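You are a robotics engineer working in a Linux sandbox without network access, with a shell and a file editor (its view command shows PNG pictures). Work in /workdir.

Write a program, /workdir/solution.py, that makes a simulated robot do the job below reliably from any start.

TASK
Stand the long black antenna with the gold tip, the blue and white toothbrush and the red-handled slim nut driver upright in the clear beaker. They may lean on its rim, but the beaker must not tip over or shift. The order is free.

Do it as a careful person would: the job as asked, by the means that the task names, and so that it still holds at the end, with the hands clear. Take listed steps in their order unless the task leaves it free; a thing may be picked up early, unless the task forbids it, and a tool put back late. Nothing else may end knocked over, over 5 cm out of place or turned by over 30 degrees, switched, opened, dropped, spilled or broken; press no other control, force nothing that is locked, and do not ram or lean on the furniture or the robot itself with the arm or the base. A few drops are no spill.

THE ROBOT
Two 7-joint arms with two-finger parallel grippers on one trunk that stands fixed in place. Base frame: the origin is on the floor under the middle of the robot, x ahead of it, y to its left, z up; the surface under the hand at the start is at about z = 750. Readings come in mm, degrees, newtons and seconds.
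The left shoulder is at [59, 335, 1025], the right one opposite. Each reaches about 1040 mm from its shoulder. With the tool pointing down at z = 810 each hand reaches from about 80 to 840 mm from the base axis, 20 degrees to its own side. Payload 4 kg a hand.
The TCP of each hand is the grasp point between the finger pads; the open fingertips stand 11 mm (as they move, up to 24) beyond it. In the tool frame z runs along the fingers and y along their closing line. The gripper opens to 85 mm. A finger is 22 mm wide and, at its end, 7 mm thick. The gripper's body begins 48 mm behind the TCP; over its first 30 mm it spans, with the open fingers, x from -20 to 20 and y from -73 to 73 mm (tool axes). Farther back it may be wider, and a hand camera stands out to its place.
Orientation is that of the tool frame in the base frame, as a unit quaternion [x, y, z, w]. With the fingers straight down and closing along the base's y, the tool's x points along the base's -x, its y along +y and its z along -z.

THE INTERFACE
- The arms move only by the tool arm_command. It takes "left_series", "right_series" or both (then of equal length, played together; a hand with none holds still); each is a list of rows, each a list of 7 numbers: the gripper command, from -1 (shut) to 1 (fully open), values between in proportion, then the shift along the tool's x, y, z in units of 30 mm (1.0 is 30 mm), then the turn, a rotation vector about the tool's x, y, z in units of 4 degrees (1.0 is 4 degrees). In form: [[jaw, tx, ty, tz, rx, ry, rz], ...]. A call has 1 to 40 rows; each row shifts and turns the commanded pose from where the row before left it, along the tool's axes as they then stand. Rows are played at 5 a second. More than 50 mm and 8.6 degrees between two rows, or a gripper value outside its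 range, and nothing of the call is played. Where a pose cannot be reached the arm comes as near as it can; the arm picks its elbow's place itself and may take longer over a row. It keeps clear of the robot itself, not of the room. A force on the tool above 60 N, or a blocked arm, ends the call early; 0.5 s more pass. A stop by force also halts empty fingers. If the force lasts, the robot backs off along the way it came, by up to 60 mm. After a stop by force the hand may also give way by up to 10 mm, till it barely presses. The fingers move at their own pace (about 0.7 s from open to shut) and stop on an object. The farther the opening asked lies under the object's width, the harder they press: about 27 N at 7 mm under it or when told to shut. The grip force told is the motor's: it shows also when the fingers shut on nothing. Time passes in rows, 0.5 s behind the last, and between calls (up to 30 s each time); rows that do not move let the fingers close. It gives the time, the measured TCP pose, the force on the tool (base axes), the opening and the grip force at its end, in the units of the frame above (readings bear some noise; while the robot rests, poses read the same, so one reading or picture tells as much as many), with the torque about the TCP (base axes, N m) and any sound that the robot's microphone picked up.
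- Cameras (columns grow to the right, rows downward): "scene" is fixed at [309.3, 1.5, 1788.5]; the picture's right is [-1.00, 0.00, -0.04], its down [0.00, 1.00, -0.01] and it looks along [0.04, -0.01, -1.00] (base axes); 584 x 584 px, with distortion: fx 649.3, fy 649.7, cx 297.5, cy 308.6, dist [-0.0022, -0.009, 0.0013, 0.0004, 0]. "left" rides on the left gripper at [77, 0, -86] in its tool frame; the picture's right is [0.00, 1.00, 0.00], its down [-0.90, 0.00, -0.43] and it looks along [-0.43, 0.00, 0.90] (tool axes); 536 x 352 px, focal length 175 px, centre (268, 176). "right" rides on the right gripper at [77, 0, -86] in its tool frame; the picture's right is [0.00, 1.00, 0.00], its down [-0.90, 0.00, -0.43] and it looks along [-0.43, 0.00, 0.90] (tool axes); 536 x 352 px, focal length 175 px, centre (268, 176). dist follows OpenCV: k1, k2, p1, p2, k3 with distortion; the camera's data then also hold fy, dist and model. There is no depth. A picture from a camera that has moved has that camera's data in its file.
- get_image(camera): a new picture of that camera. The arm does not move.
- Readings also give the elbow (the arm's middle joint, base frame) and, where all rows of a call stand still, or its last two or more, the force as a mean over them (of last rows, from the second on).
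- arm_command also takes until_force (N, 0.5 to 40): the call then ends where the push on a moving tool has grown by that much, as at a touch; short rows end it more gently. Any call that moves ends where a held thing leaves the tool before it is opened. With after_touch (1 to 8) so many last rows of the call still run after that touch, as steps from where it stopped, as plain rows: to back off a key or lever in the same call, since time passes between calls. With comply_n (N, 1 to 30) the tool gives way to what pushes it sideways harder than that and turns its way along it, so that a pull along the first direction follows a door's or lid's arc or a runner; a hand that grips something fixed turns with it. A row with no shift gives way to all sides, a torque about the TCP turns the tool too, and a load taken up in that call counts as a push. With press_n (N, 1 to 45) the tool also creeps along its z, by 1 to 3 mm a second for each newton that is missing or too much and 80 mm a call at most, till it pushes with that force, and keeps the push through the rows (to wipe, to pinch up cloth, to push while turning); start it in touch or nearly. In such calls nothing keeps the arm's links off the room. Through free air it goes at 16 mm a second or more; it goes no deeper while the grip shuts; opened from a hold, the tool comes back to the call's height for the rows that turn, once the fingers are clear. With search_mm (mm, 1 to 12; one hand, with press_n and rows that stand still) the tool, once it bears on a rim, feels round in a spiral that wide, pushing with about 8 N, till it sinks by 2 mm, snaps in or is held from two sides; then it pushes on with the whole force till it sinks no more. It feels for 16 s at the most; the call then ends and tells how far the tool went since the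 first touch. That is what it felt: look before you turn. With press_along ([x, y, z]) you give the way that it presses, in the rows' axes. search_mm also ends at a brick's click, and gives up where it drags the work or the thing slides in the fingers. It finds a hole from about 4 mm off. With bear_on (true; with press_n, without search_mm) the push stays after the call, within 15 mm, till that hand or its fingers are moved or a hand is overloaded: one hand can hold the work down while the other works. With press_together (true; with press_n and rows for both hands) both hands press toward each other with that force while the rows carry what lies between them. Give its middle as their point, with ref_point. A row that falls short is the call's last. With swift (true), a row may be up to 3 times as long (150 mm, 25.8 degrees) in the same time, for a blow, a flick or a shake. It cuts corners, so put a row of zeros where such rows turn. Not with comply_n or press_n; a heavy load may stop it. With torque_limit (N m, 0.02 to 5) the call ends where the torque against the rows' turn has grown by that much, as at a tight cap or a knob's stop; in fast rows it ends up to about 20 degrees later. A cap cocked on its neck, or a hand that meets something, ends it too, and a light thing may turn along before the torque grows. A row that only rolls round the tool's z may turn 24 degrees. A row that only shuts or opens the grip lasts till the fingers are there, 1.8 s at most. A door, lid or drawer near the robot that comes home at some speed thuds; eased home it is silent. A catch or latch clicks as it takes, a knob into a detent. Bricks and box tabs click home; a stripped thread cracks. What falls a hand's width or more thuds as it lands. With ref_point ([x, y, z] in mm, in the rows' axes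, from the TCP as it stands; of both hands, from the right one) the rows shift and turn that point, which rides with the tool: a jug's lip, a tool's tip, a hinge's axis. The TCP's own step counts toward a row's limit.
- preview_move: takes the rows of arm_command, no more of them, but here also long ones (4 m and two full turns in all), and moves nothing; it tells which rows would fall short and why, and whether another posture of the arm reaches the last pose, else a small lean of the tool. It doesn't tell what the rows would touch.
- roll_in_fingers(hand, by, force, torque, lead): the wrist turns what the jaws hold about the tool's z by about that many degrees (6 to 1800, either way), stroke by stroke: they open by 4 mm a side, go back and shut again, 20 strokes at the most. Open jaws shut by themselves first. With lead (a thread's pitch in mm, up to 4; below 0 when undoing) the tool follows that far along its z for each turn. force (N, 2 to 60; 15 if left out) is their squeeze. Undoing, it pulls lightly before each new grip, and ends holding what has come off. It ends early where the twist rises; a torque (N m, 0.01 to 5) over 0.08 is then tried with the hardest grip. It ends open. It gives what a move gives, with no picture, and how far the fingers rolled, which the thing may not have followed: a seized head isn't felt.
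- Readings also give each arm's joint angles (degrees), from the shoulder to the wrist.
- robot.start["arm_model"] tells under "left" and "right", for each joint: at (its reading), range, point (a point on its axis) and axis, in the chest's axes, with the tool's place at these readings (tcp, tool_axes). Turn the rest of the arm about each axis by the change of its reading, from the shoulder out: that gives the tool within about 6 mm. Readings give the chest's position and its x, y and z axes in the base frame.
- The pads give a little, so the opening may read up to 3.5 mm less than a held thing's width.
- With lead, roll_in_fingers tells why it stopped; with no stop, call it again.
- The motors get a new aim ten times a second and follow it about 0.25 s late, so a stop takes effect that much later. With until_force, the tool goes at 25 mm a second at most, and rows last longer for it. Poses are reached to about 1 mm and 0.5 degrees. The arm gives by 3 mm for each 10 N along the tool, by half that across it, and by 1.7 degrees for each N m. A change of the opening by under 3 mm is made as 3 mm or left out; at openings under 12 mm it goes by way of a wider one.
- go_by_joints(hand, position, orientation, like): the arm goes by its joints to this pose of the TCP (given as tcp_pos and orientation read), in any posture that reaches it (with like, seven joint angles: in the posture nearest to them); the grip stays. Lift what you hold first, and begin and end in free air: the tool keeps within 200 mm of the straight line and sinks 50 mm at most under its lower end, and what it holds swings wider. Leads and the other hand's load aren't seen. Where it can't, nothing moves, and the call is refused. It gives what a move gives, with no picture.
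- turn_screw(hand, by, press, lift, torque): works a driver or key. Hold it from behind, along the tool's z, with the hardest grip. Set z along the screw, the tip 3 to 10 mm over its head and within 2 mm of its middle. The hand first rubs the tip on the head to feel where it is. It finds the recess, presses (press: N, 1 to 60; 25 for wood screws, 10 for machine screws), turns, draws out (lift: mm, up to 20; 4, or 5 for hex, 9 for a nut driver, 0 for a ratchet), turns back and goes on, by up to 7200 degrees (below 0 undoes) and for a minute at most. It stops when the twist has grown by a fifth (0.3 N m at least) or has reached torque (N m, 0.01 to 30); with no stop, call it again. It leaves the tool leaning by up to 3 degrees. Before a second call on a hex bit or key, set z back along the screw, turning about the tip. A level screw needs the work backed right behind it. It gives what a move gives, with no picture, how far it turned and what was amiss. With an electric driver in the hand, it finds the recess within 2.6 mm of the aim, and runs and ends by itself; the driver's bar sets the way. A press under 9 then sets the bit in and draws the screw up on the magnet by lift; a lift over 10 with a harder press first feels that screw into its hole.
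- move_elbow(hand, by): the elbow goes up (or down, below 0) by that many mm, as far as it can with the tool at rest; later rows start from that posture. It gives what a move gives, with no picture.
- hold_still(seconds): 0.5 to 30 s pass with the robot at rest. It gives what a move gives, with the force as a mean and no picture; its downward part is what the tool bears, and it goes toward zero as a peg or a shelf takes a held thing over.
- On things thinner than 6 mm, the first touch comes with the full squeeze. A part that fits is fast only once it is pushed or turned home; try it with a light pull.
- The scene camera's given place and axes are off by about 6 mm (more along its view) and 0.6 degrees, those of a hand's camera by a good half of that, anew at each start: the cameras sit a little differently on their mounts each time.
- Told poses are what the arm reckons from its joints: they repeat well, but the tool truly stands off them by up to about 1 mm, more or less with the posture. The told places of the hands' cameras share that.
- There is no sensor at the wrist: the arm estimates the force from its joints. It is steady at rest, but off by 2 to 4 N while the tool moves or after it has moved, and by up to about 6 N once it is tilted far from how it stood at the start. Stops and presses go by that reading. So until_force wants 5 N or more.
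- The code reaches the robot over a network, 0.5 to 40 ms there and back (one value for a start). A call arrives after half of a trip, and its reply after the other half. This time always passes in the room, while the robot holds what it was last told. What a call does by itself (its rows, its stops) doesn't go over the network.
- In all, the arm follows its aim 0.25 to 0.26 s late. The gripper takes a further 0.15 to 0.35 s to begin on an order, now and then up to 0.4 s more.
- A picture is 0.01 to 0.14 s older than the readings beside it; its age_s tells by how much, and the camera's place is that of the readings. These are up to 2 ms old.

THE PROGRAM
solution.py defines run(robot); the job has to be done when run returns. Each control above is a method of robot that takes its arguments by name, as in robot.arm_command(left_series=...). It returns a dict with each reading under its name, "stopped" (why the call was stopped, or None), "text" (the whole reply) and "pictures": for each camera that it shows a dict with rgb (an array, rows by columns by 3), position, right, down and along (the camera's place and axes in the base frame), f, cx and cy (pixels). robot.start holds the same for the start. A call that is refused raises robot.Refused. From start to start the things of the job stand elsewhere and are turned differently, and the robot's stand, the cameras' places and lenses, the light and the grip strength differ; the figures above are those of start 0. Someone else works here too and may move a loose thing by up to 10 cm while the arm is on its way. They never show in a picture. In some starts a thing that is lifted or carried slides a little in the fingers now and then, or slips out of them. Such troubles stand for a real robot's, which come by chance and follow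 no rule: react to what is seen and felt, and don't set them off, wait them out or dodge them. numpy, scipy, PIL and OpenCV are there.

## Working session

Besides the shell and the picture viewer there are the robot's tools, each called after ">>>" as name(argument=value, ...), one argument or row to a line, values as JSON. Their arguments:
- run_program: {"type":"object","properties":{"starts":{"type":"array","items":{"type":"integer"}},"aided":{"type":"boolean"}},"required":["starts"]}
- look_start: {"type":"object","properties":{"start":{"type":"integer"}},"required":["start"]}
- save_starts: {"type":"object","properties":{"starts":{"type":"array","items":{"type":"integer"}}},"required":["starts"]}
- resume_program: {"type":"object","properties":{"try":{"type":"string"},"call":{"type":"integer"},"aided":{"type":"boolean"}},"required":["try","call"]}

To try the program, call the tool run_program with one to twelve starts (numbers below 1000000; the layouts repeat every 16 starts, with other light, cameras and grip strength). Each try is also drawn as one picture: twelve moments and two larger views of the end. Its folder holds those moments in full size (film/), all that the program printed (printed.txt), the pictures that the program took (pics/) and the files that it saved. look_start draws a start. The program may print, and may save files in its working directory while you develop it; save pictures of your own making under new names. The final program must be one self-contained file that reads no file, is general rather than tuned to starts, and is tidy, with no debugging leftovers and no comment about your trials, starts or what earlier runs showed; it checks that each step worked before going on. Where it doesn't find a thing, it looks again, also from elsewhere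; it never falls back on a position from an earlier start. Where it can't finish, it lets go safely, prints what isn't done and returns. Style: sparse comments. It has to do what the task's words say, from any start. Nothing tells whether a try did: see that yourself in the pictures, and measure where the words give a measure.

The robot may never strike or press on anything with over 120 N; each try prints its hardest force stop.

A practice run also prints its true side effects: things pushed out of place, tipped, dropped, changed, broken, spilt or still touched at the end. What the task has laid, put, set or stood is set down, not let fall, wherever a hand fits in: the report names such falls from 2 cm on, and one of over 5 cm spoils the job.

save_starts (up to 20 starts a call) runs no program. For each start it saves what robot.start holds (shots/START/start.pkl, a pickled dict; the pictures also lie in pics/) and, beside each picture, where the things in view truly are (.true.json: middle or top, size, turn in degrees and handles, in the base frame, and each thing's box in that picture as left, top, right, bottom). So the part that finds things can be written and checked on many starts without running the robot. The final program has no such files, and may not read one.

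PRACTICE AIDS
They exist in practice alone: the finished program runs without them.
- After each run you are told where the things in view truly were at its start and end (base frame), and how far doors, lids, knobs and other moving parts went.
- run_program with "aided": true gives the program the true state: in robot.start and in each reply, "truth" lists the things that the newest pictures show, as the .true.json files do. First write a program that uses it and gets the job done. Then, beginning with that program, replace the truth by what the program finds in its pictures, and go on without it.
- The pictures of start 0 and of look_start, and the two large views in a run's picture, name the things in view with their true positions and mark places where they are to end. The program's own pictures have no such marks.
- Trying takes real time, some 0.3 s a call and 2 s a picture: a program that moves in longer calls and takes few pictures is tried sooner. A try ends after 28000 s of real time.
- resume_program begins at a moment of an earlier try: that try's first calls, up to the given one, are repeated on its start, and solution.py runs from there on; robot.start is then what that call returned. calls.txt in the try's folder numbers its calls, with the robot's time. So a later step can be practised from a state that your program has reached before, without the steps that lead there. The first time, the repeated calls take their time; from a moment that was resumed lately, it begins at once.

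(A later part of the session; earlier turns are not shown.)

```bash
cd /workdir && cat dev/p1_kin.py dev/p2_models.py
```

```text
"""Stands a nut driver, a toothbrush and an antenna in a clear beaker. Units: mm, radians, base frame."""
import copy
from collections import namedtuple

import cv2
import numpy as np
from scipy.sparse.csgraph import dijkstra
from scipy.spatial.transform import Rotation

TABLE = 750.0
EX, EY, UP = np.eye(3)
HANDS = ("left", "right")
OTHER = {"left": "right", "right": "left"}
NOTHING = np.zeros((0, 4))
rad = np.radians
norm = np.linalg.norm


# ---------------------------------------------------------------- geometry

def unit(v):
    v = np.asarray(v, float)
    return v / np.maximum(norm(v, axis=-1, keepdims=True), 1e-9)


def dot(a, b):
    return np.sum(a * b, axis=-1)


def rot(vec):
    vec = np.asarray(vec, float)
    return Rotation.from_rotvec(vec.reshape(-1, 3)).as_matrix().reshape(vec.shape + (3,))


def turn(axis, angle):
    return rot(np.asarray(angle, float)[..., None] * axis)


def rotvec(R):
    return Rotation.from_matrix(R.reshape(-1, 3, 3)).as_rotvec().reshape(R.shape[:-1])


def tr(R):
    return np.swapaxes(R, -1, -2)


def apply(R, v):
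    return (R @ np.asarray(v, float)[..., None])[..., 0]


def heading(angle):
    angle = np.asarray(angle, float)
    return np.stack([np.cos(angle), np.sin(angle), 0 * angle], -1)


def pose(R, p):
    p = np.asarray(p, float)
    T = np.zeros(np.broadcast_shapes(R.shape[:-2], p.shape[:-1]) + (4, 4))
    T[..., :3, :3], T[..., :3, 3], T[..., 3, 3] = R, p, 1
    return T


def inverse(T):
    return pose(tr(T[..., :3, :3]), -apply(tr(T[..., :3, :3]), T[..., :3, 3]))


def place(T, points):
    return points @ tr(T[..., :3, :3]) + T[..., None, :3, 3]


def shifted(T, by):
    return pose(T[..., :3, :3], T[..., :3, 3] + by)


def between(A, B, t):
    t = np.asarray(t, float)[..., None]
    R = A[:3, :3] @ rot(t * rotvec(A[:3, :3].T @ B[:3, :3]))
    return pose(R, A[:3, 3] + t * (B[:3, 3] - A[:3, 3]))


def frame(z, x):
    z = unit(z)
    x = unit(x - z * dot(x, z)[..., None])
    x, z = np.broadcast_arrays(x, z)
    return np.stack([x, np.cross(z, x), z], -1)


def combos(*values):
    return [g.ravel() for g in np.meshgrid(*values, indexing="ij")]


def wrap(angle):
    return (angle + np.pi) % (2 * np.pi) - np.pi


def gaps(a, b):
    """Least gap between each set of spheres a (..., n, 4) and the spheres b (m, 4)."""
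    if not len(b):
        return np.full(a.shape[:-2], 1e3)
    flat = a.reshape((-1,) + a.shape[-2:])
    out = np.empty(len(flat))
    for i in range(0, len(flat), 256):
        c = flat[i:i + 256, :, :3]
        d2 = dot(c, c)[..., None] + dot(b[:, :3], b[:, :3]) - 2 * c @ b[:, :3].T
        out[i:i + 256] = ((np.sqrt(np.maximum(d2, 0)) - b[:, 3]).min(-1) - flat[i:i + 256, :, 3]).min(-1)
    return out.reshape(a.shape[:-2])


def in_line(rays, centres, radii):
    """Which of the unit rays (..., n, 3) pass through one of the spheres, whose centres are given from the eye."""
    edge = np.sqrt(np.maximum(1 - (radii / norm(centres, axis=-1)) ** 2, 0))
    return (rays @ tr(unit(centres)) > edge[..., None, :]).any(-1)


def place_spheres(T, spheres):
    centres = place(T, spheres[:, :3])
    return np.concatenate([centres, np.broadcast_to(spheres[:, 3:], centres.shape[:-1] + (1,))], -1)


# ---------------------------------------------------------------- the robot's shape and joints

def finger_swing(opening):
    return np.arccos((opening / 2 - 5.7) / 57.5) - np.arctan2(44, 37)


def fingertip(opening):
    return 57.5 * np.sin(finger_swing(opening) + np.arctan2(44, 37)) - 33.0


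def gripper_spheres(opening):
    """The gripper as spheres in the tool frame; the first eight are the fingers' ends."""
    a, tip, y = finger_swing(opening), fingertip(opening), opening / 2
    knuckle = np.array([30.6 + 31.5 * np.cos(a) + 3.8 * np.sin(a), -83.5 + 31.5 * np.sin(a) - 3.8 * np.cos(a)])
    pin = np.array([y + 25.5, tip - 51])
    ends = [(x, s * (y + 4), z, 6.5) for z in (tip - 6, tip - 17) for s in (1, -1) for x in (5, -5)]
    side = [(y + 6, tip - 29, 8), (y + 12, tip - 41, 10), (y + 3, tip - 50, 12)]
    side += [(*(pin + (knuckle - pin) * t), 10) for t in (0, 0.33, 0.67, 1)] + [(44, -80, 13)]
    links = [(x, s * v, z, r) for v, z, r in side for s in (1, -1) for x in (6, -6)]
    body = [(0, 18, -66, 22), (0, -18, -66, 22), (0, 20, -90, 26), (0, -20, -90, 26), (0, 0, -122, 44)]
    boxes = [(-44, v, z, 18) for v in (11, -11) for z in (-98, -114)] + [(81, 0, -102, 23), (52, 0, -118, 12)]
    wrist = [(58, v, -156, 28) for v in (25, -25)]
    return np.array(ends + links + body + boxes + wrist, float)


class Arm:
    LINKS = [(1, 3, np.linspace(0.15, 1, 7), 58), (3, 5, np.linspace(0.2, 1, 5), 56), (5, 6, [0.3, 0.6, 0.85], 48)]

    def __init__(self, start, hand):
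        model = start["arm_model"][hand]
        chest = pose(np.array(start["chest axes"]).T, start["chest position"])
        self.at, self.range = rad(model["at"]), rad(model["range"])
        self.axis = unit(np.array(model["axis"]) @ chest[:3, :3].T)
        self.point = place(chest, np.array(model["point"]))
        axes = np.array(model["tool_axes"])
        self.tool = chest @ pose(frame(axes[2], axes[0]), model["tcp"])
        points, axes, tool = self.chain(np.zeros(7))
        self.sign = np.sign(dot(axes, np.array([UP, EY] * 3 + [UP])))
        self.upright = tool[:3, :3]
        self.lengths = np.diff([points[1, 2], points[3, 2], points[5, 2], tool[2, 3]])
        self.side = np.sign(self.point[1, 1])

    def chain(self, q):
        R, t = np.broadcast_to(np.eye(3), q.shape[:-1] + (3, 3)), np.zeros(q.shape[:-1] + (3,))
        points, axes = [], []
        for i in range(7):
            points.append(R @ self.point[i] + t)
            axes.append(R @ self.axis[i])
            R = R @ turn(self.axis[i], q[..., i] - self.at[i])
            t = points[-1] - R @ self.point[i]
        return np.stack(points, -2), np.stack(axes, -2), pose(R, t) @ self.tool

    def fk(self, q):
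        return self.chain(q)[2]

    def spheres(self, q, hand_spheres):
        points, _, tool = self.chain(q)
        links = [np.concatenate([points[..., a, :] * (1 - t) + points[..., b, :] * t,
                                 np.full(q.shape[:-1] + (1,), r)], -1) for a, b, ts, r in self.LINKS for t in ts]
        return np.stack(links, -2), place_spheres(tool, hand_spheres)

    def refine(self, q, T, steps=4):
        """The joints nearest to q that reach T, and how far they miss it."""
        for step in range(steps + 1):
            points, axes, tool = self.chain(q)
            error = np.concatenate([T[..., :3, 3] - tool[..., :3, 3],
                                    300 * rotvec(T[..., :3, :3] @ tr(tool[..., :3, :3]))], -1)
            if step == steps:
                return q, norm(error, axis=-1)
            J = tr(np.concatenate([np.cross(axes, tool[..., None, :3, 3] - points), 300 * axes], -1))
            dq = apply(tr(J), np.linalg.solve(J @ tr(J) + 100 * np.eye(6), error[..., None])[..., 0])
            q = q + dq / np.maximum(1, np.abs(dq).max(-1, keepdims=True) / 0.4)

    def postures(self, T):
        """Rough joints (n, k, 7) for poses (n, 4, 4), over elbow swivels and both wrist flips."""
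        upper, fore, hand = self.lengths
        swivel, flip = combos(rad(np.arange(-75, 76, 15)), [1, -1])
        reach = (T[:, :3, 3] - hand * T[:, :3, 2] - self.point[1])[:, None]
        span = np.clip(norm(reach, axis=-1, keepdims=True), 150, upper + fore - 0.01)
        along = unit(reach)
        lift = unit(UP - along * along[..., 2:])
        out = lift * np.cos(swivel)[:, None] + np.cross(along, lift) * np.sin(swivel)[:, None]
        a = (upper ** 2 - fore ** 2 + span ** 2) / (2 * span)
        elbow = a * along + np.sqrt(upper ** 2 - a ** 2) * out
        q1, q2 = np.arctan2(elbow[..., 1], elbow[..., 0]), np.arccos(elbow[..., 2] / upper)
        R = turn(UP, q1) @ turn(EY, q2)
        f = apply(tr(R), unit(span * along - elbow))
        q3, q4 = np.arctan2(f[..., 1], f[..., 0]), np.arccos(np.clip(f[..., 2], -1, 1))
        W = tr(R @ turn(UP, q3) @ turn(EY, q4)) @ T[:, None, :3, :3] @ self.upright.T
        q5 = np.arctan2(flip * W[..., 1, 2], flip * W[..., 0, 2])
        q6 = flip * np.arccos(np.clip(W[..., 2, 2], -1, 1))
        q7 = np.arctan2(flip * W[..., 2, 1], -flip * W[..., 2, 0])
        return np.stack([q1, q2, q3, q4, q5, q6, q7], -1) * self.sign

    def margin(self, q):
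        return np.minimum(q - self.range[:, 0], self.range[:, 1] - q).min(-1)

    def strain(self, q):
        """Grows toward the joints' ends and a straight wrist, elbow or shoulder; infinite beyond them."""
        room = np.degrees(np.concatenate([q - self.range[:, 0], self.range[:, 1] - q, q[..., [3]] - rad(8),
                                          np.abs(q[..., [1, 5]]) + rad(3)], -1))
        cost = (np.maximum(0, 1 - room / 28) ** 2).sum(-1) * 3 + 0.15 * q[..., 2] ** 2
        return np.where(room.min(-1) > 4, cost, np.inf)


# ---------------------------------------------------------------- the things' shapes

RED, BLUE, DARK, PALE, GLASS = range(5)
RIM_Z, FLOOR_Z = 70.0, 3.0
RIM_INNER, RIM_OUTER, FLOOR_RADIUS = 31.3, 34.0, 27.0


def outline(colour, centres, tangents, radii, sides, weight=1.0, depth=None):
    """Edge elements: centre, tangent, side (0 at an end), two radii, colour, weight, depth of the colour."""
    centres = np.atleast_2d(centres)
    n = len(centres)
    radii = np.broadcast_to(radii, (n, 2))
    depth = radii.min(1) if depth is None else np.full(n, depth)
    return np.vstack([np.column_stack([centres, np.broadcast_to(unit(tangents), (n, 3)), np.full(n, side), radii,
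                                       np.full(n, colour), np.full(n, weight), depth]) for side in sides])


class Item:
    """A long thing. Its frame starts at the end that goes down; x runs along it, z is up while it lies."""

    def __init__(self, name, colour, rest, profile, bands, holds, tilts, clear, lean, flatness=0.0,
                 curved=False, flat_foot=False):
        self.name, self.colour, self.rest, self.flatness, self.curved = name, colour, rest, flatness, curved
        self.holds, self.best_hold, self.tilts, self.clear = holds, holds[0], tilts, clear
        self.lean, self.flat_foot, self.profile = rad(lean), flat_foot, np.array(profile, float)
        self.length = self.profile[-1, 0]
        parts = []
        for band_colour, a, b, weight, ends in bands:
            s = np.linspace(a + 4, b - 4, max(2, int((b - a) / 7)))
            parts.append(outline(band_colour, self.centre(s), self.tangent(s), self.radii(s), (1, -1), weight))
            for s, way, kind in ((a, -1, ends[0]), (b, 1, ends[1])):
                r = self.radii(s - way * 5).min() if kind == "o" else 0.0
                if kind != "-":
                    parts.append(outline(band_colour, self.centre(s - way * r), way * self.tangent(s),
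                                         (r, self.radii(s).min() - r if kind == "|" else 0), (0,), 2.5 * weight, 9))
        self.edges = np.vstack(parts)
        first = self.radii(5).min()
        s = np.linspace(0.8 * first, self.length - 4, int(self.length / 6))
        self.spheres = np.column_stack([self.centre(s), self.radii(s).max(-1)])

    def centre(self, s):
        s = np.asarray(s, float)
        return np.stack([s] + [np.interp(s, self.profile[:, 0], self.profile[:, k]) for k in (1, 2)], -1)

    def tangent(self, s):
        s = np.clip(s, 10, self.length - 10)
        return unit((self.centre(s + 10) - self.centre(s - 10)) * (1, 1, 0))

    def radii(self, s):
        return np.stack([np.interp(s, self.profile[:, 0], self.profile[:, k]) for k in (3, 4)], -1)

    def width(self, s):
        return 2 * self.radii(s)[0]

    def lying(self, x, y, yaw, flipped=0):
        R = turn(UP, yaw) @ turn(EX, np.pi * flipped)
        return pose(R, np.stack(np.broadcast_arrays(x, y, TABLE + self.rest), -1) - R[..., 0] * self.length / 2)

    def middle(self, T):
        return place(T, self.centre([self.length / 2]))[..., 0, :]

    def apart(self, A, B):
        return norm(place(A, self.spheres[:, :3]) - place(B, self.spheres[:, :3]), axis=1).max()


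# Profiles: place along the thing, offsets of its middle, half width, half height.
# Bands: colour, from, to, weight, and whether each end is round, a flat border or not drawn.
DRIVER = Item("nut driver", RED, 8.7,
              [(0, 0, 0, 7.5, 7), (4, 0, 0, 9.5, 9), (64, 0, 0, 9.5, 9), (75, 0, 0, 5.5, 5.5), (76, 0, 0, 3, 3),
               (135, 0, 0, 3, 3), (139, 0, 0, 5.7, 5.7), (156, 0, 0, 5.7, 5.7)],
              [(RED, 0, 75, 1, "o|"), (PALE, 76, 135, 0.4, "--"), (PALE, 137, 156, 0.4, "-o")],
              holds=(118, 104), tilts=(0, 12, 24), clear=(0.45, 0.2), lean=2, flat_foot=True)
ANTENNA = Item("antenna", DARK, 4.5,
               [(s, y, 0, 4.5, 4.5) for s, y in ((0, 0), (44, -0.4), (77, -0.2), (110, 2.2), (132, 5.1), (154, 9.2),
                                                 (176, 15.8), (191, 22), (206, 30.5))],
               [(DARK, 12, 206, 1, "|o")], holds=(115, 103), tilts=(0,), clear=(0.5, 0.3), lean=10, curved=True)
BRUSH = Item("toothbrush", BLUE, 4.5,
             [(0, 0, 0, 5, 3.5), (8, 0, 0, 6.5, 4.3), (40, 0, 0, 7.4, 4.5), (75, 0, 0, 7, 4.3), (95, 0, 0, 5.3, 3.6),
              (125, 0, 0, 4, 3), (152, 0, 0, 3.6, 2.6), (160, 0, 0, 5, 2.6), (163, 0, 5, 6, 7), (190, 0, 5, 5.5, 7)],
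             [(PALE, 0, 23, 0.5, "o-"), (BLUE, 23, 95, 1, "||"), (PALE, 95, 158, 0.5, "--"),
              (PALE, 163, 190, 0.3, "-o")],
             holds=(125, 108, 138), tilts=(0,), clear=(0.36, 0.12), lean=18, flatness=0.5)
ITEMS = (DRIVER, ANTENNA, BRUSH)


class Beaker:
    name, clear = "beaker", (0.35, 0.03)

    def __init__(self):
        ring, floor = heading(rad(np.arange(0, 360, 7.5))), heading(rad(np.arange(0, 360, 12)))
        self.edges = np.vstack([
            outline(GLASS, ring * 32.7 + UP * (RIM_Z - 0.7), np.cross(UP, ring), 1.3, (1, -1), 0.7),
            outline(GLASS, floor * FLOOR_RADIUS + UP * FLOOR_Z, np.cross(floor, UP), 0.0, (1,), 1, 20)])

    def middle(self, T):
        return T[..., :3, 3] + 45 * UP


def fingertip_edges():
    corners = np.array([(8.2, 51, 6), (8.2, 51, 9.8), (8.2, 43, 9.8), (-11, 43, 9.8), (-11, 43, -22)])
    parts = []
    for side in (1, -1):
        line = corners * (1, side, 1)
        for a, b, n in zip(line, line[1:], (2, 4, 7, 8)):
            parts.append(outline(DARK, np.linspace(a, b, n + 2)[1:-1], b - a, 0.0, (-side,), 1, 5))
    return np.vstack(parts)


BEAKER, FINGERTIP_EDGES = Beaker(), fingertip_edges()
```

```bash
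cd /workdir && cat dev/p3_vision.py
```

```text
# ---------------------------------------------------------------- seeing

BEAKER_SEEN, UPRIGHT_SEEN = 0.2, 0.2


class View:
    """One picture as maps of how red, blue, dark, pale and glassy each pixel is, with the robot masked out."""

    def __init__(self, picture, hidden, mount=np.eye(4)):
        self.picture = picture
        self.told = pose(np.array([picture[k] for k in ("right", "down", "along")]).T, picture["position"])
        self.pose = self.told @ mount
        self.f = picture["f"]
        rgb = cv2.GaussianBlur(picture["rgb"].astype(np.float32), (0, 0), 0.5)
        r, g, b = np.moveaxis(rgb, -1, 0)
        wood = (r > 1.15 * g) & (r < 1.8 * g) & (g > 1.45 * b) & (r > 90)
        if wood.sum() > 500:
            rgb = rgb * ((215, 150, 65) / np.median(rgb[wood], 0)).astype(np.float32)
        r, g, b = np.moveaxis(rgb, -1, 0)
        total, bright, tint = r + g + b + 30, rgb.max(-1), b / (r + 10)
        lit = np.clip((bright - 60) / 40, 0, 1)
        self.maps = np.clip(np.stack([np.minimum(r - 2 * g + b, 1.2 * (r - b)) / total / 0.45,
                                      ((b - r) / total + 0.12) / 0.3,
                                      (185 - bright) / 115,
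                                      (tint - 0.35) / 0.45 * lit,
                                      (tint - 0.22) / 0.5 * lit]), 0, 1)
        self.wood = (np.abs(g / (r + 1) - 0.7) < 0.13) & (tint < 0.6) & (bright > 95)
        self.foreign = np.clip(np.maximum(205 - r, b - 85) / 90, 0, 1)
        self.visible = ~self.covered(hidden)

    def for_upright(self):
        """Upright faces lie in shade and mirror the table, so there anything unlike the table counts too."""
        view = copy.copy(self)
        view.maps = self.maps.copy()
        view.maps[:GLASS] = 0.4 * self.maps[:GLASS] + 0.6 * self.foreign
        return view

    def without(self, spheres):
        view = copy.copy(self)
        view.visible = self.visible & ~self.covered(spheres)
        return view

    def trued(self, seen, true):
        """The view turned about its eye, so that what appeared at `seen` lies at `true`."""
        view, eye = copy.copy(self), self.pose[:3, 3]
        view.pose = pose(rot(np.cross(unit(seen - eye), unit(true - eye))) @ self.pose[:3, :3], eye)
        return view

    def covered(self, spheres):
        h, w = self.wood.shape
        v, u = np.mgrid[1:h:3, 1:w:3]
        rays = unit(np.stack([(u - self.picture["cx"]) / self.f, (v - self.picture["cy"]) / self.f, 1 + 0 * u], -1))
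        centres = place(inverse(self.pose), spheres[:, :3])
        far = norm(centres, axis=1) > spheres[:, 3] + 20
        hit = in_line(rays, centres[far], spheres[far, 3])
        return cv2.resize(hit.astype(np.uint8), (w, h), interpolation=cv2.INTER_NEAREST) > 0

    def pixels(self, local):
        depth = np.maximum(local[..., 2], 1.0)
        x, y = local[..., 0] / depth, local[..., 1] / depth
        if "dist" in self.picture:
            k1, k2, p1, p2, k3 = self.picture["dist"]
            r2 = np.minimum(x * x + y * y, 1.0)
            s = 1 + r2 * (k1 + r2 * (k2 + r2 * k3))
            x, y = x * s + 2 * p1 * x * y + p2 * (r2 + 2 * x * x), y * s + p1 * (r2 + 2 * y * y) + 2 * p2 * x * y
        return self.picture["cx"] - 0.5 + self.f * x, self.picture["cy"] - 0.5 + self.picture.get("fy", self.f) * y

    def sample(self, image, u, v):
        u, v = (np.clip(c, -9, 2000).astype(np.float32) for c in (u, v))
        shape = (-1, u.shape[-1])
        return cv2.remap(image, u.reshape(shape), v.reshape(shape), cv2.INTER_LINEAR).reshape(u.shape)

    def sees(self, u, v):
        return self.sample(self.visible.astype(np.float32), u, v) > 0.99

    def on_plane(self, image, points):
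        u, v = self.pixels(place(inverse(self.pose), points))
        return self.sample(image.astype(np.float32), u, v), self.sees(u, v)

    def contrast(self, edges, T, blur=1.0):
        """For poses T (n, 4, 4): each edge element's colour step from inside to outside, and whether it is in view."""
        T = inverse(self.pose) @ T
        centre, along = place(T, edges[:, :3]), edges[:, 3:6] @ tr(T[:, :3, :3])
        side, wide, tall, colour, _, depth = edges[:, 6:].T
        ray = unit(centre)
        across = unit(np.cross(along, ray))
        end = (side == 0)[:, None]
        normal = np.where(end, np.cross(ray, across), across * side[:, None])
        upness = np.minimum(dot(across, T[:, None, :3, 2]) ** 2, 1)
        radius = np.where(side == 0, wide, np.sqrt(wide ** 2 * (1 - upness) + tall ** 2 * upness))
        facing = -unit(ray - along * dot(ray, along)[..., None])
        edge = centre + normal * radius[..., None] + facing * (tall * (side == 0))[:, None]
        (u, v), (u1, v1) = self.pixels(edge), self.pixels(edge + normal)
        scale = np.maximum(np.hypot(u1 - u, v1 - v), 1e-3)
        steps = np.maximum(blur * np.array([-2.2, -0.8, 0.8, 2.2])[:, None, None], -depth * scale)
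        u, v = u + steps * (u1 - u) / scale, v + steps * (v1 - v) / scale
        seen = self.sees(u[1:3], v[1:3]).all(0) & (centre[..., 2] > 25)
        values = np.zeros(u.shape, np.float32)
        for c in np.unique(colour):
            values[..., colour == c] = self.sample(self.maps[int(c)], u[..., colour == c], v[..., colour == c])
        step = (values[0] + values[1] - values[2] - values[3]) / 2
        return np.where(colour == GLASS, np.clip(step * 4, -0.5, 1), step), seen


def quality(views, edges, T):
    """The mean colour step over the outline that is in view, and the largest share of it in one view."""
    total = weight = share = 0
    for view in views:
        step, seen = view.contrast(edges, T[None])
        w = seen[0] * edges[:, 10]
        total, weight, share = total + w @ step[0], weight + w.sum(), max(share, w.sum() / edges[:, 10].sum())
    return total / max(weight, 1e-6), share


def fit(views, edges, make, start, spread, pull=0.0, rounds=9, count=160):
    """Cross-entropy search for the parameters whose pose make(parameters) lays the outline on the pictures."""
    rng = np.random.default_rng(0)
    start, spread = np.array(start, float), np.array(spread, float)
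    shown = [view.contrast(edges, make(start[None]))[1] for view in views]
    best, cover = start, np.diag(spread ** 2)
    for k in range(rounds):
        tries = best + rng.standard_normal((count, len(start))) @ np.linalg.cholesky(cover).T
        tries[0] = best
        T = make(tries)
        score = -pull * (((tries - start) / spread) ** 2).sum(1)
        for view, was_seen in zip(views, shown):
            if was_seen.any():
                step, seen = view.contrast(edges, T, 1 + max(0.0, 1 - 0.35 * k))
                score = score + np.where(seen, step, 0.25) @ (was_seen[0] * edges[:, 10]) / edges[:, 10].sum()
        elite = tries[np.argsort(-score)[:count // 10]]
        offsets = elite - best
        best = elite[:count // 20].mean(0)
        cover = 0.15 * cover + 0.45 * np.cov(elite.T) + 0.4 * offsets.T @ offsets / len(elite)
    return make(best[None])[0]


def nudged(T, pivot):
    """Parameters (shift, turn about the pivot), both in T's own axes, to poses."""
    def make(p):
        R = rot(p[:, 3:6])
        return T @ pose(R, pivot - R @ pivot + p[:, :3])
    return make


def fit_mount(views, tool):
    """How a hand's camera sits on its mount, from where the open fingertips appear in its pictures."""
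    nominal = inverse(views[-1].told) @ tool
    middle = place(nominal, np.zeros((1, 3)))[0]
    bare = View(views[0].picture, NOTHING)
    bare.pose, bare.maps = np.eye(4), np.min([v.maps for v in views], 0)
    seen = nominal
    for spread in ([3, 3, 3, 0.001, 0.001, 0.006], [1, 1, 1, 0.001, 0.001, 0.006]):
        shift = nudged(np.eye(4), middle)
        seen = fit([bare], FINGERTIP_EDGES, lambda p, T=seen: shift(p) @ T, np.zeros(6), spread, 0.002, 12, 400)
    return nominal @ inverse(seen), quality([bare], FINGERTIP_EDGES, seen)[0]


def fit_lying(views, item, T, spread=3.0):
    x, y, _ = T[:3, 3] + T[:3, 0] * item.length / 2
    start = (x, y, np.arctan2(T[1, 0], T[0, 0]))
    return fit(views, item.edges, lambda p: item.lying(*p.T, T[2, 2] < 0), start, (spread, spread, spread / 70))


def beaker_pose(xy):
    xy = np.asarray(xy, float)[..., :2]
    return pose(np.eye(3), np.concatenate([xy, np.full(xy.shape[:-1] + (1,), TABLE)], -1))


def fit_beaker(views, T, spread=3.0):
    return fit(views, BEAKER.edges, beaker_pose, T[:2, 3], (spread, spread), rounds=8, count=100)


def table_grid(cell, z, bounds=(130, 900, -700, 600)):
    x, y = np.meshgrid(np.arange(bounds[0], bounds[1], cell), np.arange(bounds[2], bounds[3], cell), indexing="ij")
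    return np.stack([x, y, np.full(x.shape, TABLE + z)], -1)


def peaks(score, count, apart):
    score, found = score.copy(), []
    for _ in range(count):
        i, j = np.unravel_index(np.argmax(score), score.shape)
        found.append((i, j))
        score[max(0, i - apart):i + apart, max(0, j - apart):j + apart] = -np.inf
    return found


def search_lying(view, item, count=3):
    """Likely poses of a lying item in one picture as (rating, pose), from its outline swept over the table."""
    cell, half = 2.5, 46
    grid = table_grid(cell, item.rest)
    image, seen = view.on_plane(view.maps[item.colour], grid)
    ridge = np.where(seen, image - cv2.blur(image, (11, 11)), 0).astype(np.float32)
    edges = item.edges[(item.edges[:, 9] == item.colour) & (item.edges[:, 6] == 1)]
    s = np.arange(edges[0, 0] - 4, edges[-1, 0] + 4, 1.0)
    yaws, flips = combos(rad(np.arange(0, 360, 5)), [0, 1] if item.curved else [0])
    best, which = np.full(image.shape, -1.0), np.zeros(image.shape, int)
    for k, (yaw, flip) in enumerate(zip(yaws, flips)):
        cells = np.round(place(item.lying(0, 0, yaw, flip), item.centre(s))[:, :2] / cell).astype(int) + half
        kernel = np.zeros((2 * half + 1, 2 * half + 1), np.float32)
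        np.add.at(kernel, tuple(cells.T), 1 / len(s))
        score = cv2.filter2D(ridge, -1, kernel, borderType=cv2.BORDER_CONSTANT)
        which[score > best] = k
        best = np.maximum(best, score)
    found = []
    for i, j in peaks(best, count, 30):
        T = item.lying(*grid[i, j, :2], yaws[which[i, j]], flips[which[i, j]])
        found.append(max((rated([view], item.edges, fit_lying([view], item, guess, 4))
                          for guess in (T, reversed_guess(item, T))), key=lambda f: f[0]))
    return found


def reversed_guess(item, T):
    """The pose with the item's coloured part in the same place, end for end."""
    s = item.edges[item.edges[:, 9] == item.colour, 0]
    a, b = item.centre([s.min(), s.max()])
    axis = np.cross(UP, unit(b - a)) if item.curved else UP
    return nudged(T, (a + b) / 2)(np.r_[0, 0, 0, axis * np.pi][None])[0]


def rated(views, edges, T):
    step, share = quality(views, edges, T)
    return step * np.sqrt(share), T


def search_beaker(view, count=6):
    cell = 2.0
    score = 0
    for z, rings in ((FLOOR_Z, ((10, 0.3), (23.5, 0.7), (30.5, -1))), (RIM_Z, ((32.7, 1), (28, -0.5), (37, -0.5)))):
        grid = table_grid(cell, z)
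        image, seen = view.on_plane(view.maps[GLASS], grid)
        radius = cell * np.hypot(*np.mgrid[-22:23, -22:23])
        kernel = sum(w * (k := np.exp(-(radius - r) ** 2 / 3)) / k.sum() for r, w in rings)
        score = score + cv2.filter2D(np.where(seen, np.minimum(image, 0.6), 0.2).astype(np.float32), -1, kernel)
    return [rated([view], BEAKER.edges, fit_beaker([view], beaker_pose(grid[i, j]))) for i, j in peaks(score, count, 15)]


def search(view, thing):
    return search_beaker(view) if thing is BEAKER else search_lying(view, thing)


def refit(views, thing, T, spread=3.0):
    return fit_beaker(views, T, spread) if thing is BEAKER else fit_lying(views, thing, T, spread)


def leads(views, thing):
    """Where on the table the thing may be, best first, by how well all the views agree."""
    ranked = []
    for _, T in sorted((lead for view in views for lead in search(view, thing)), key=lambda lead: -lead[0]):
        T = refit(views, thing, T, 5)
        if all(norm(thing.middle(T) - thing.middle(seen)) > 25 for _, seen in ranked):
            step, share = np.transpose([quality([v], thing.edges, refit([v], thing, T, 5)) for v in views])
            ranked.append((step @ share / (share.sum() + 0.4), T))
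    return sorted(ranked, key=lambda lead: -lead[0])


def evenness(view, thing, T):
    """The colour step along the weakest part of the thing's main outline."""
    step, seen = view.contrast(thing.edges, T[None])
    main = seen[0] & (thing.edges[:, 10] >= 0.7)
    return np.quantile(step[0, main], 0.15) if main.sum() > 8 else 0.0


def colour_share(view, item, T):
    value, seen = view.on_plane(view.maps[item.colour], place(T, item.edges[item.edges[:, 9] == item.colour, :3]))
    return np.mean(seen & (value > 0.65))


def stands_out(views, item, T, rating):
    """Whether an item fitted behind the glass is really there: by its outline, and by its colour in one view."""
    return rating > (0.3 if item.colour == DARK else 0.13) and max(colour_share(v, item, T) for v in views) > 0.1


def scores(views, edges, T, blur):
    total = np.zeros(len(T))
    for view in views:
        for i in range(0, len(T), 1000):
            step, seen = view.contrast(edges, T[i:i + 1000], blur)
            total[i:i + 1000] += np.where(seen, step, 0.1) @ edges[:, 10]
    return total


def fit_held(views, item, T, pivot, wide=False):
    """The pose of an item between the pads: it may have slid along them, or turned about their closing line."""
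    spread = (3, 0.1, 1.5, 0.15 if item.curved else 0.01, 0.04, 0.002)
    make = nudged(T, pivot)
    guesses = [T]
    if wide:
        along, out, pitch = combos(np.arange(-70, 71, 7), np.arange(-12, 13, 4), rad(np.arange(-90, 91, 3)))
        tries = make(np.column_stack([along * np.cos(pitch), 0 * out, out - along * np.sin(pitch), 0 * out, pitch, 0 * out]))
        guesses += list(tries[np.argsort(-scores(views, item.edges, tries, 2.0))[:40:8]])
    found = []
    for guess in guesses:
        at = place(inverse(guess) @ T, pivot[None])[0]
        found.append(rated(views, item.edges, fit(views, item.edges, nudged(guess, at), np.zeros(6), spread, 0.004, 12, 240)))
    return max(found, key=lambda f: f[0])


def fit_standing(views, item, beaker, guess=None):
    """The pose of an item that stands in the beaker, near a guess or anywhere in it, as (rating, pose in the beaker)."""
    def make(p):
        return beaker @ standing_pose(item, p[:, :2], np.hypot(p[:, 2], p[:, 3]), np.arctan2(p[:, 3], p[:, 2]), p[:, 4])

    if guess is None:
        x, y, way = combos(*[np.arange(-21, 22, 7.0)] * 2, rad(np.arange(0, 360, 6)))
        inside = np.hypot(x, y) < FLOOR_RADIUS - 3
        foot, way = np.column_stack([x, y])[inside], way[inside]
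        lean = lean_to_rim(item, foot, way, 0 * way, 0)
        rolls = rad(np.arange(0, 360, 45)) if item.curved else [-np.pi / 2]
        tries = [np.column_stack([foot, heading(way)[:, :2] * (share * lean)[:, None], 0 * way + roll])
                 for roll in rolls for share in ([1] if item.curved else [1, 0.6, 0.1])]
        order = np.argsort(-np.concatenate([scores(views, item.edges, make(p), 2.0) for p in tries]))
        starts = np.vstack(tries)[order[:24:4]]
    else:
        axis = guess[:3, 0]
        lean, way = np.arccos(axis[2]), np.arctan2(axis[1], axis[0])
        foot = place(guess, item.spheres[:1, :3])[0, :2]
        side = standing_pose(item, foot, lean, way, 0.0)[:3, :3].T @ guess[:3, 1]
        starts = [np.r_[foot, heading(way)[:2] * lean, np.arctan2(side[2], side[1])]]
    spread = (3, 3, 0.04, 0.04, 0.3 if item.curved else 0.1)
    rating, T = max((rated(views, item.edges, fit(views, item.edges, make, p, spread, 0.001, 12, 240)) for p in starts),
                    key=lambda f: f[0])
    return rating, inverse(beaker) @ T
```

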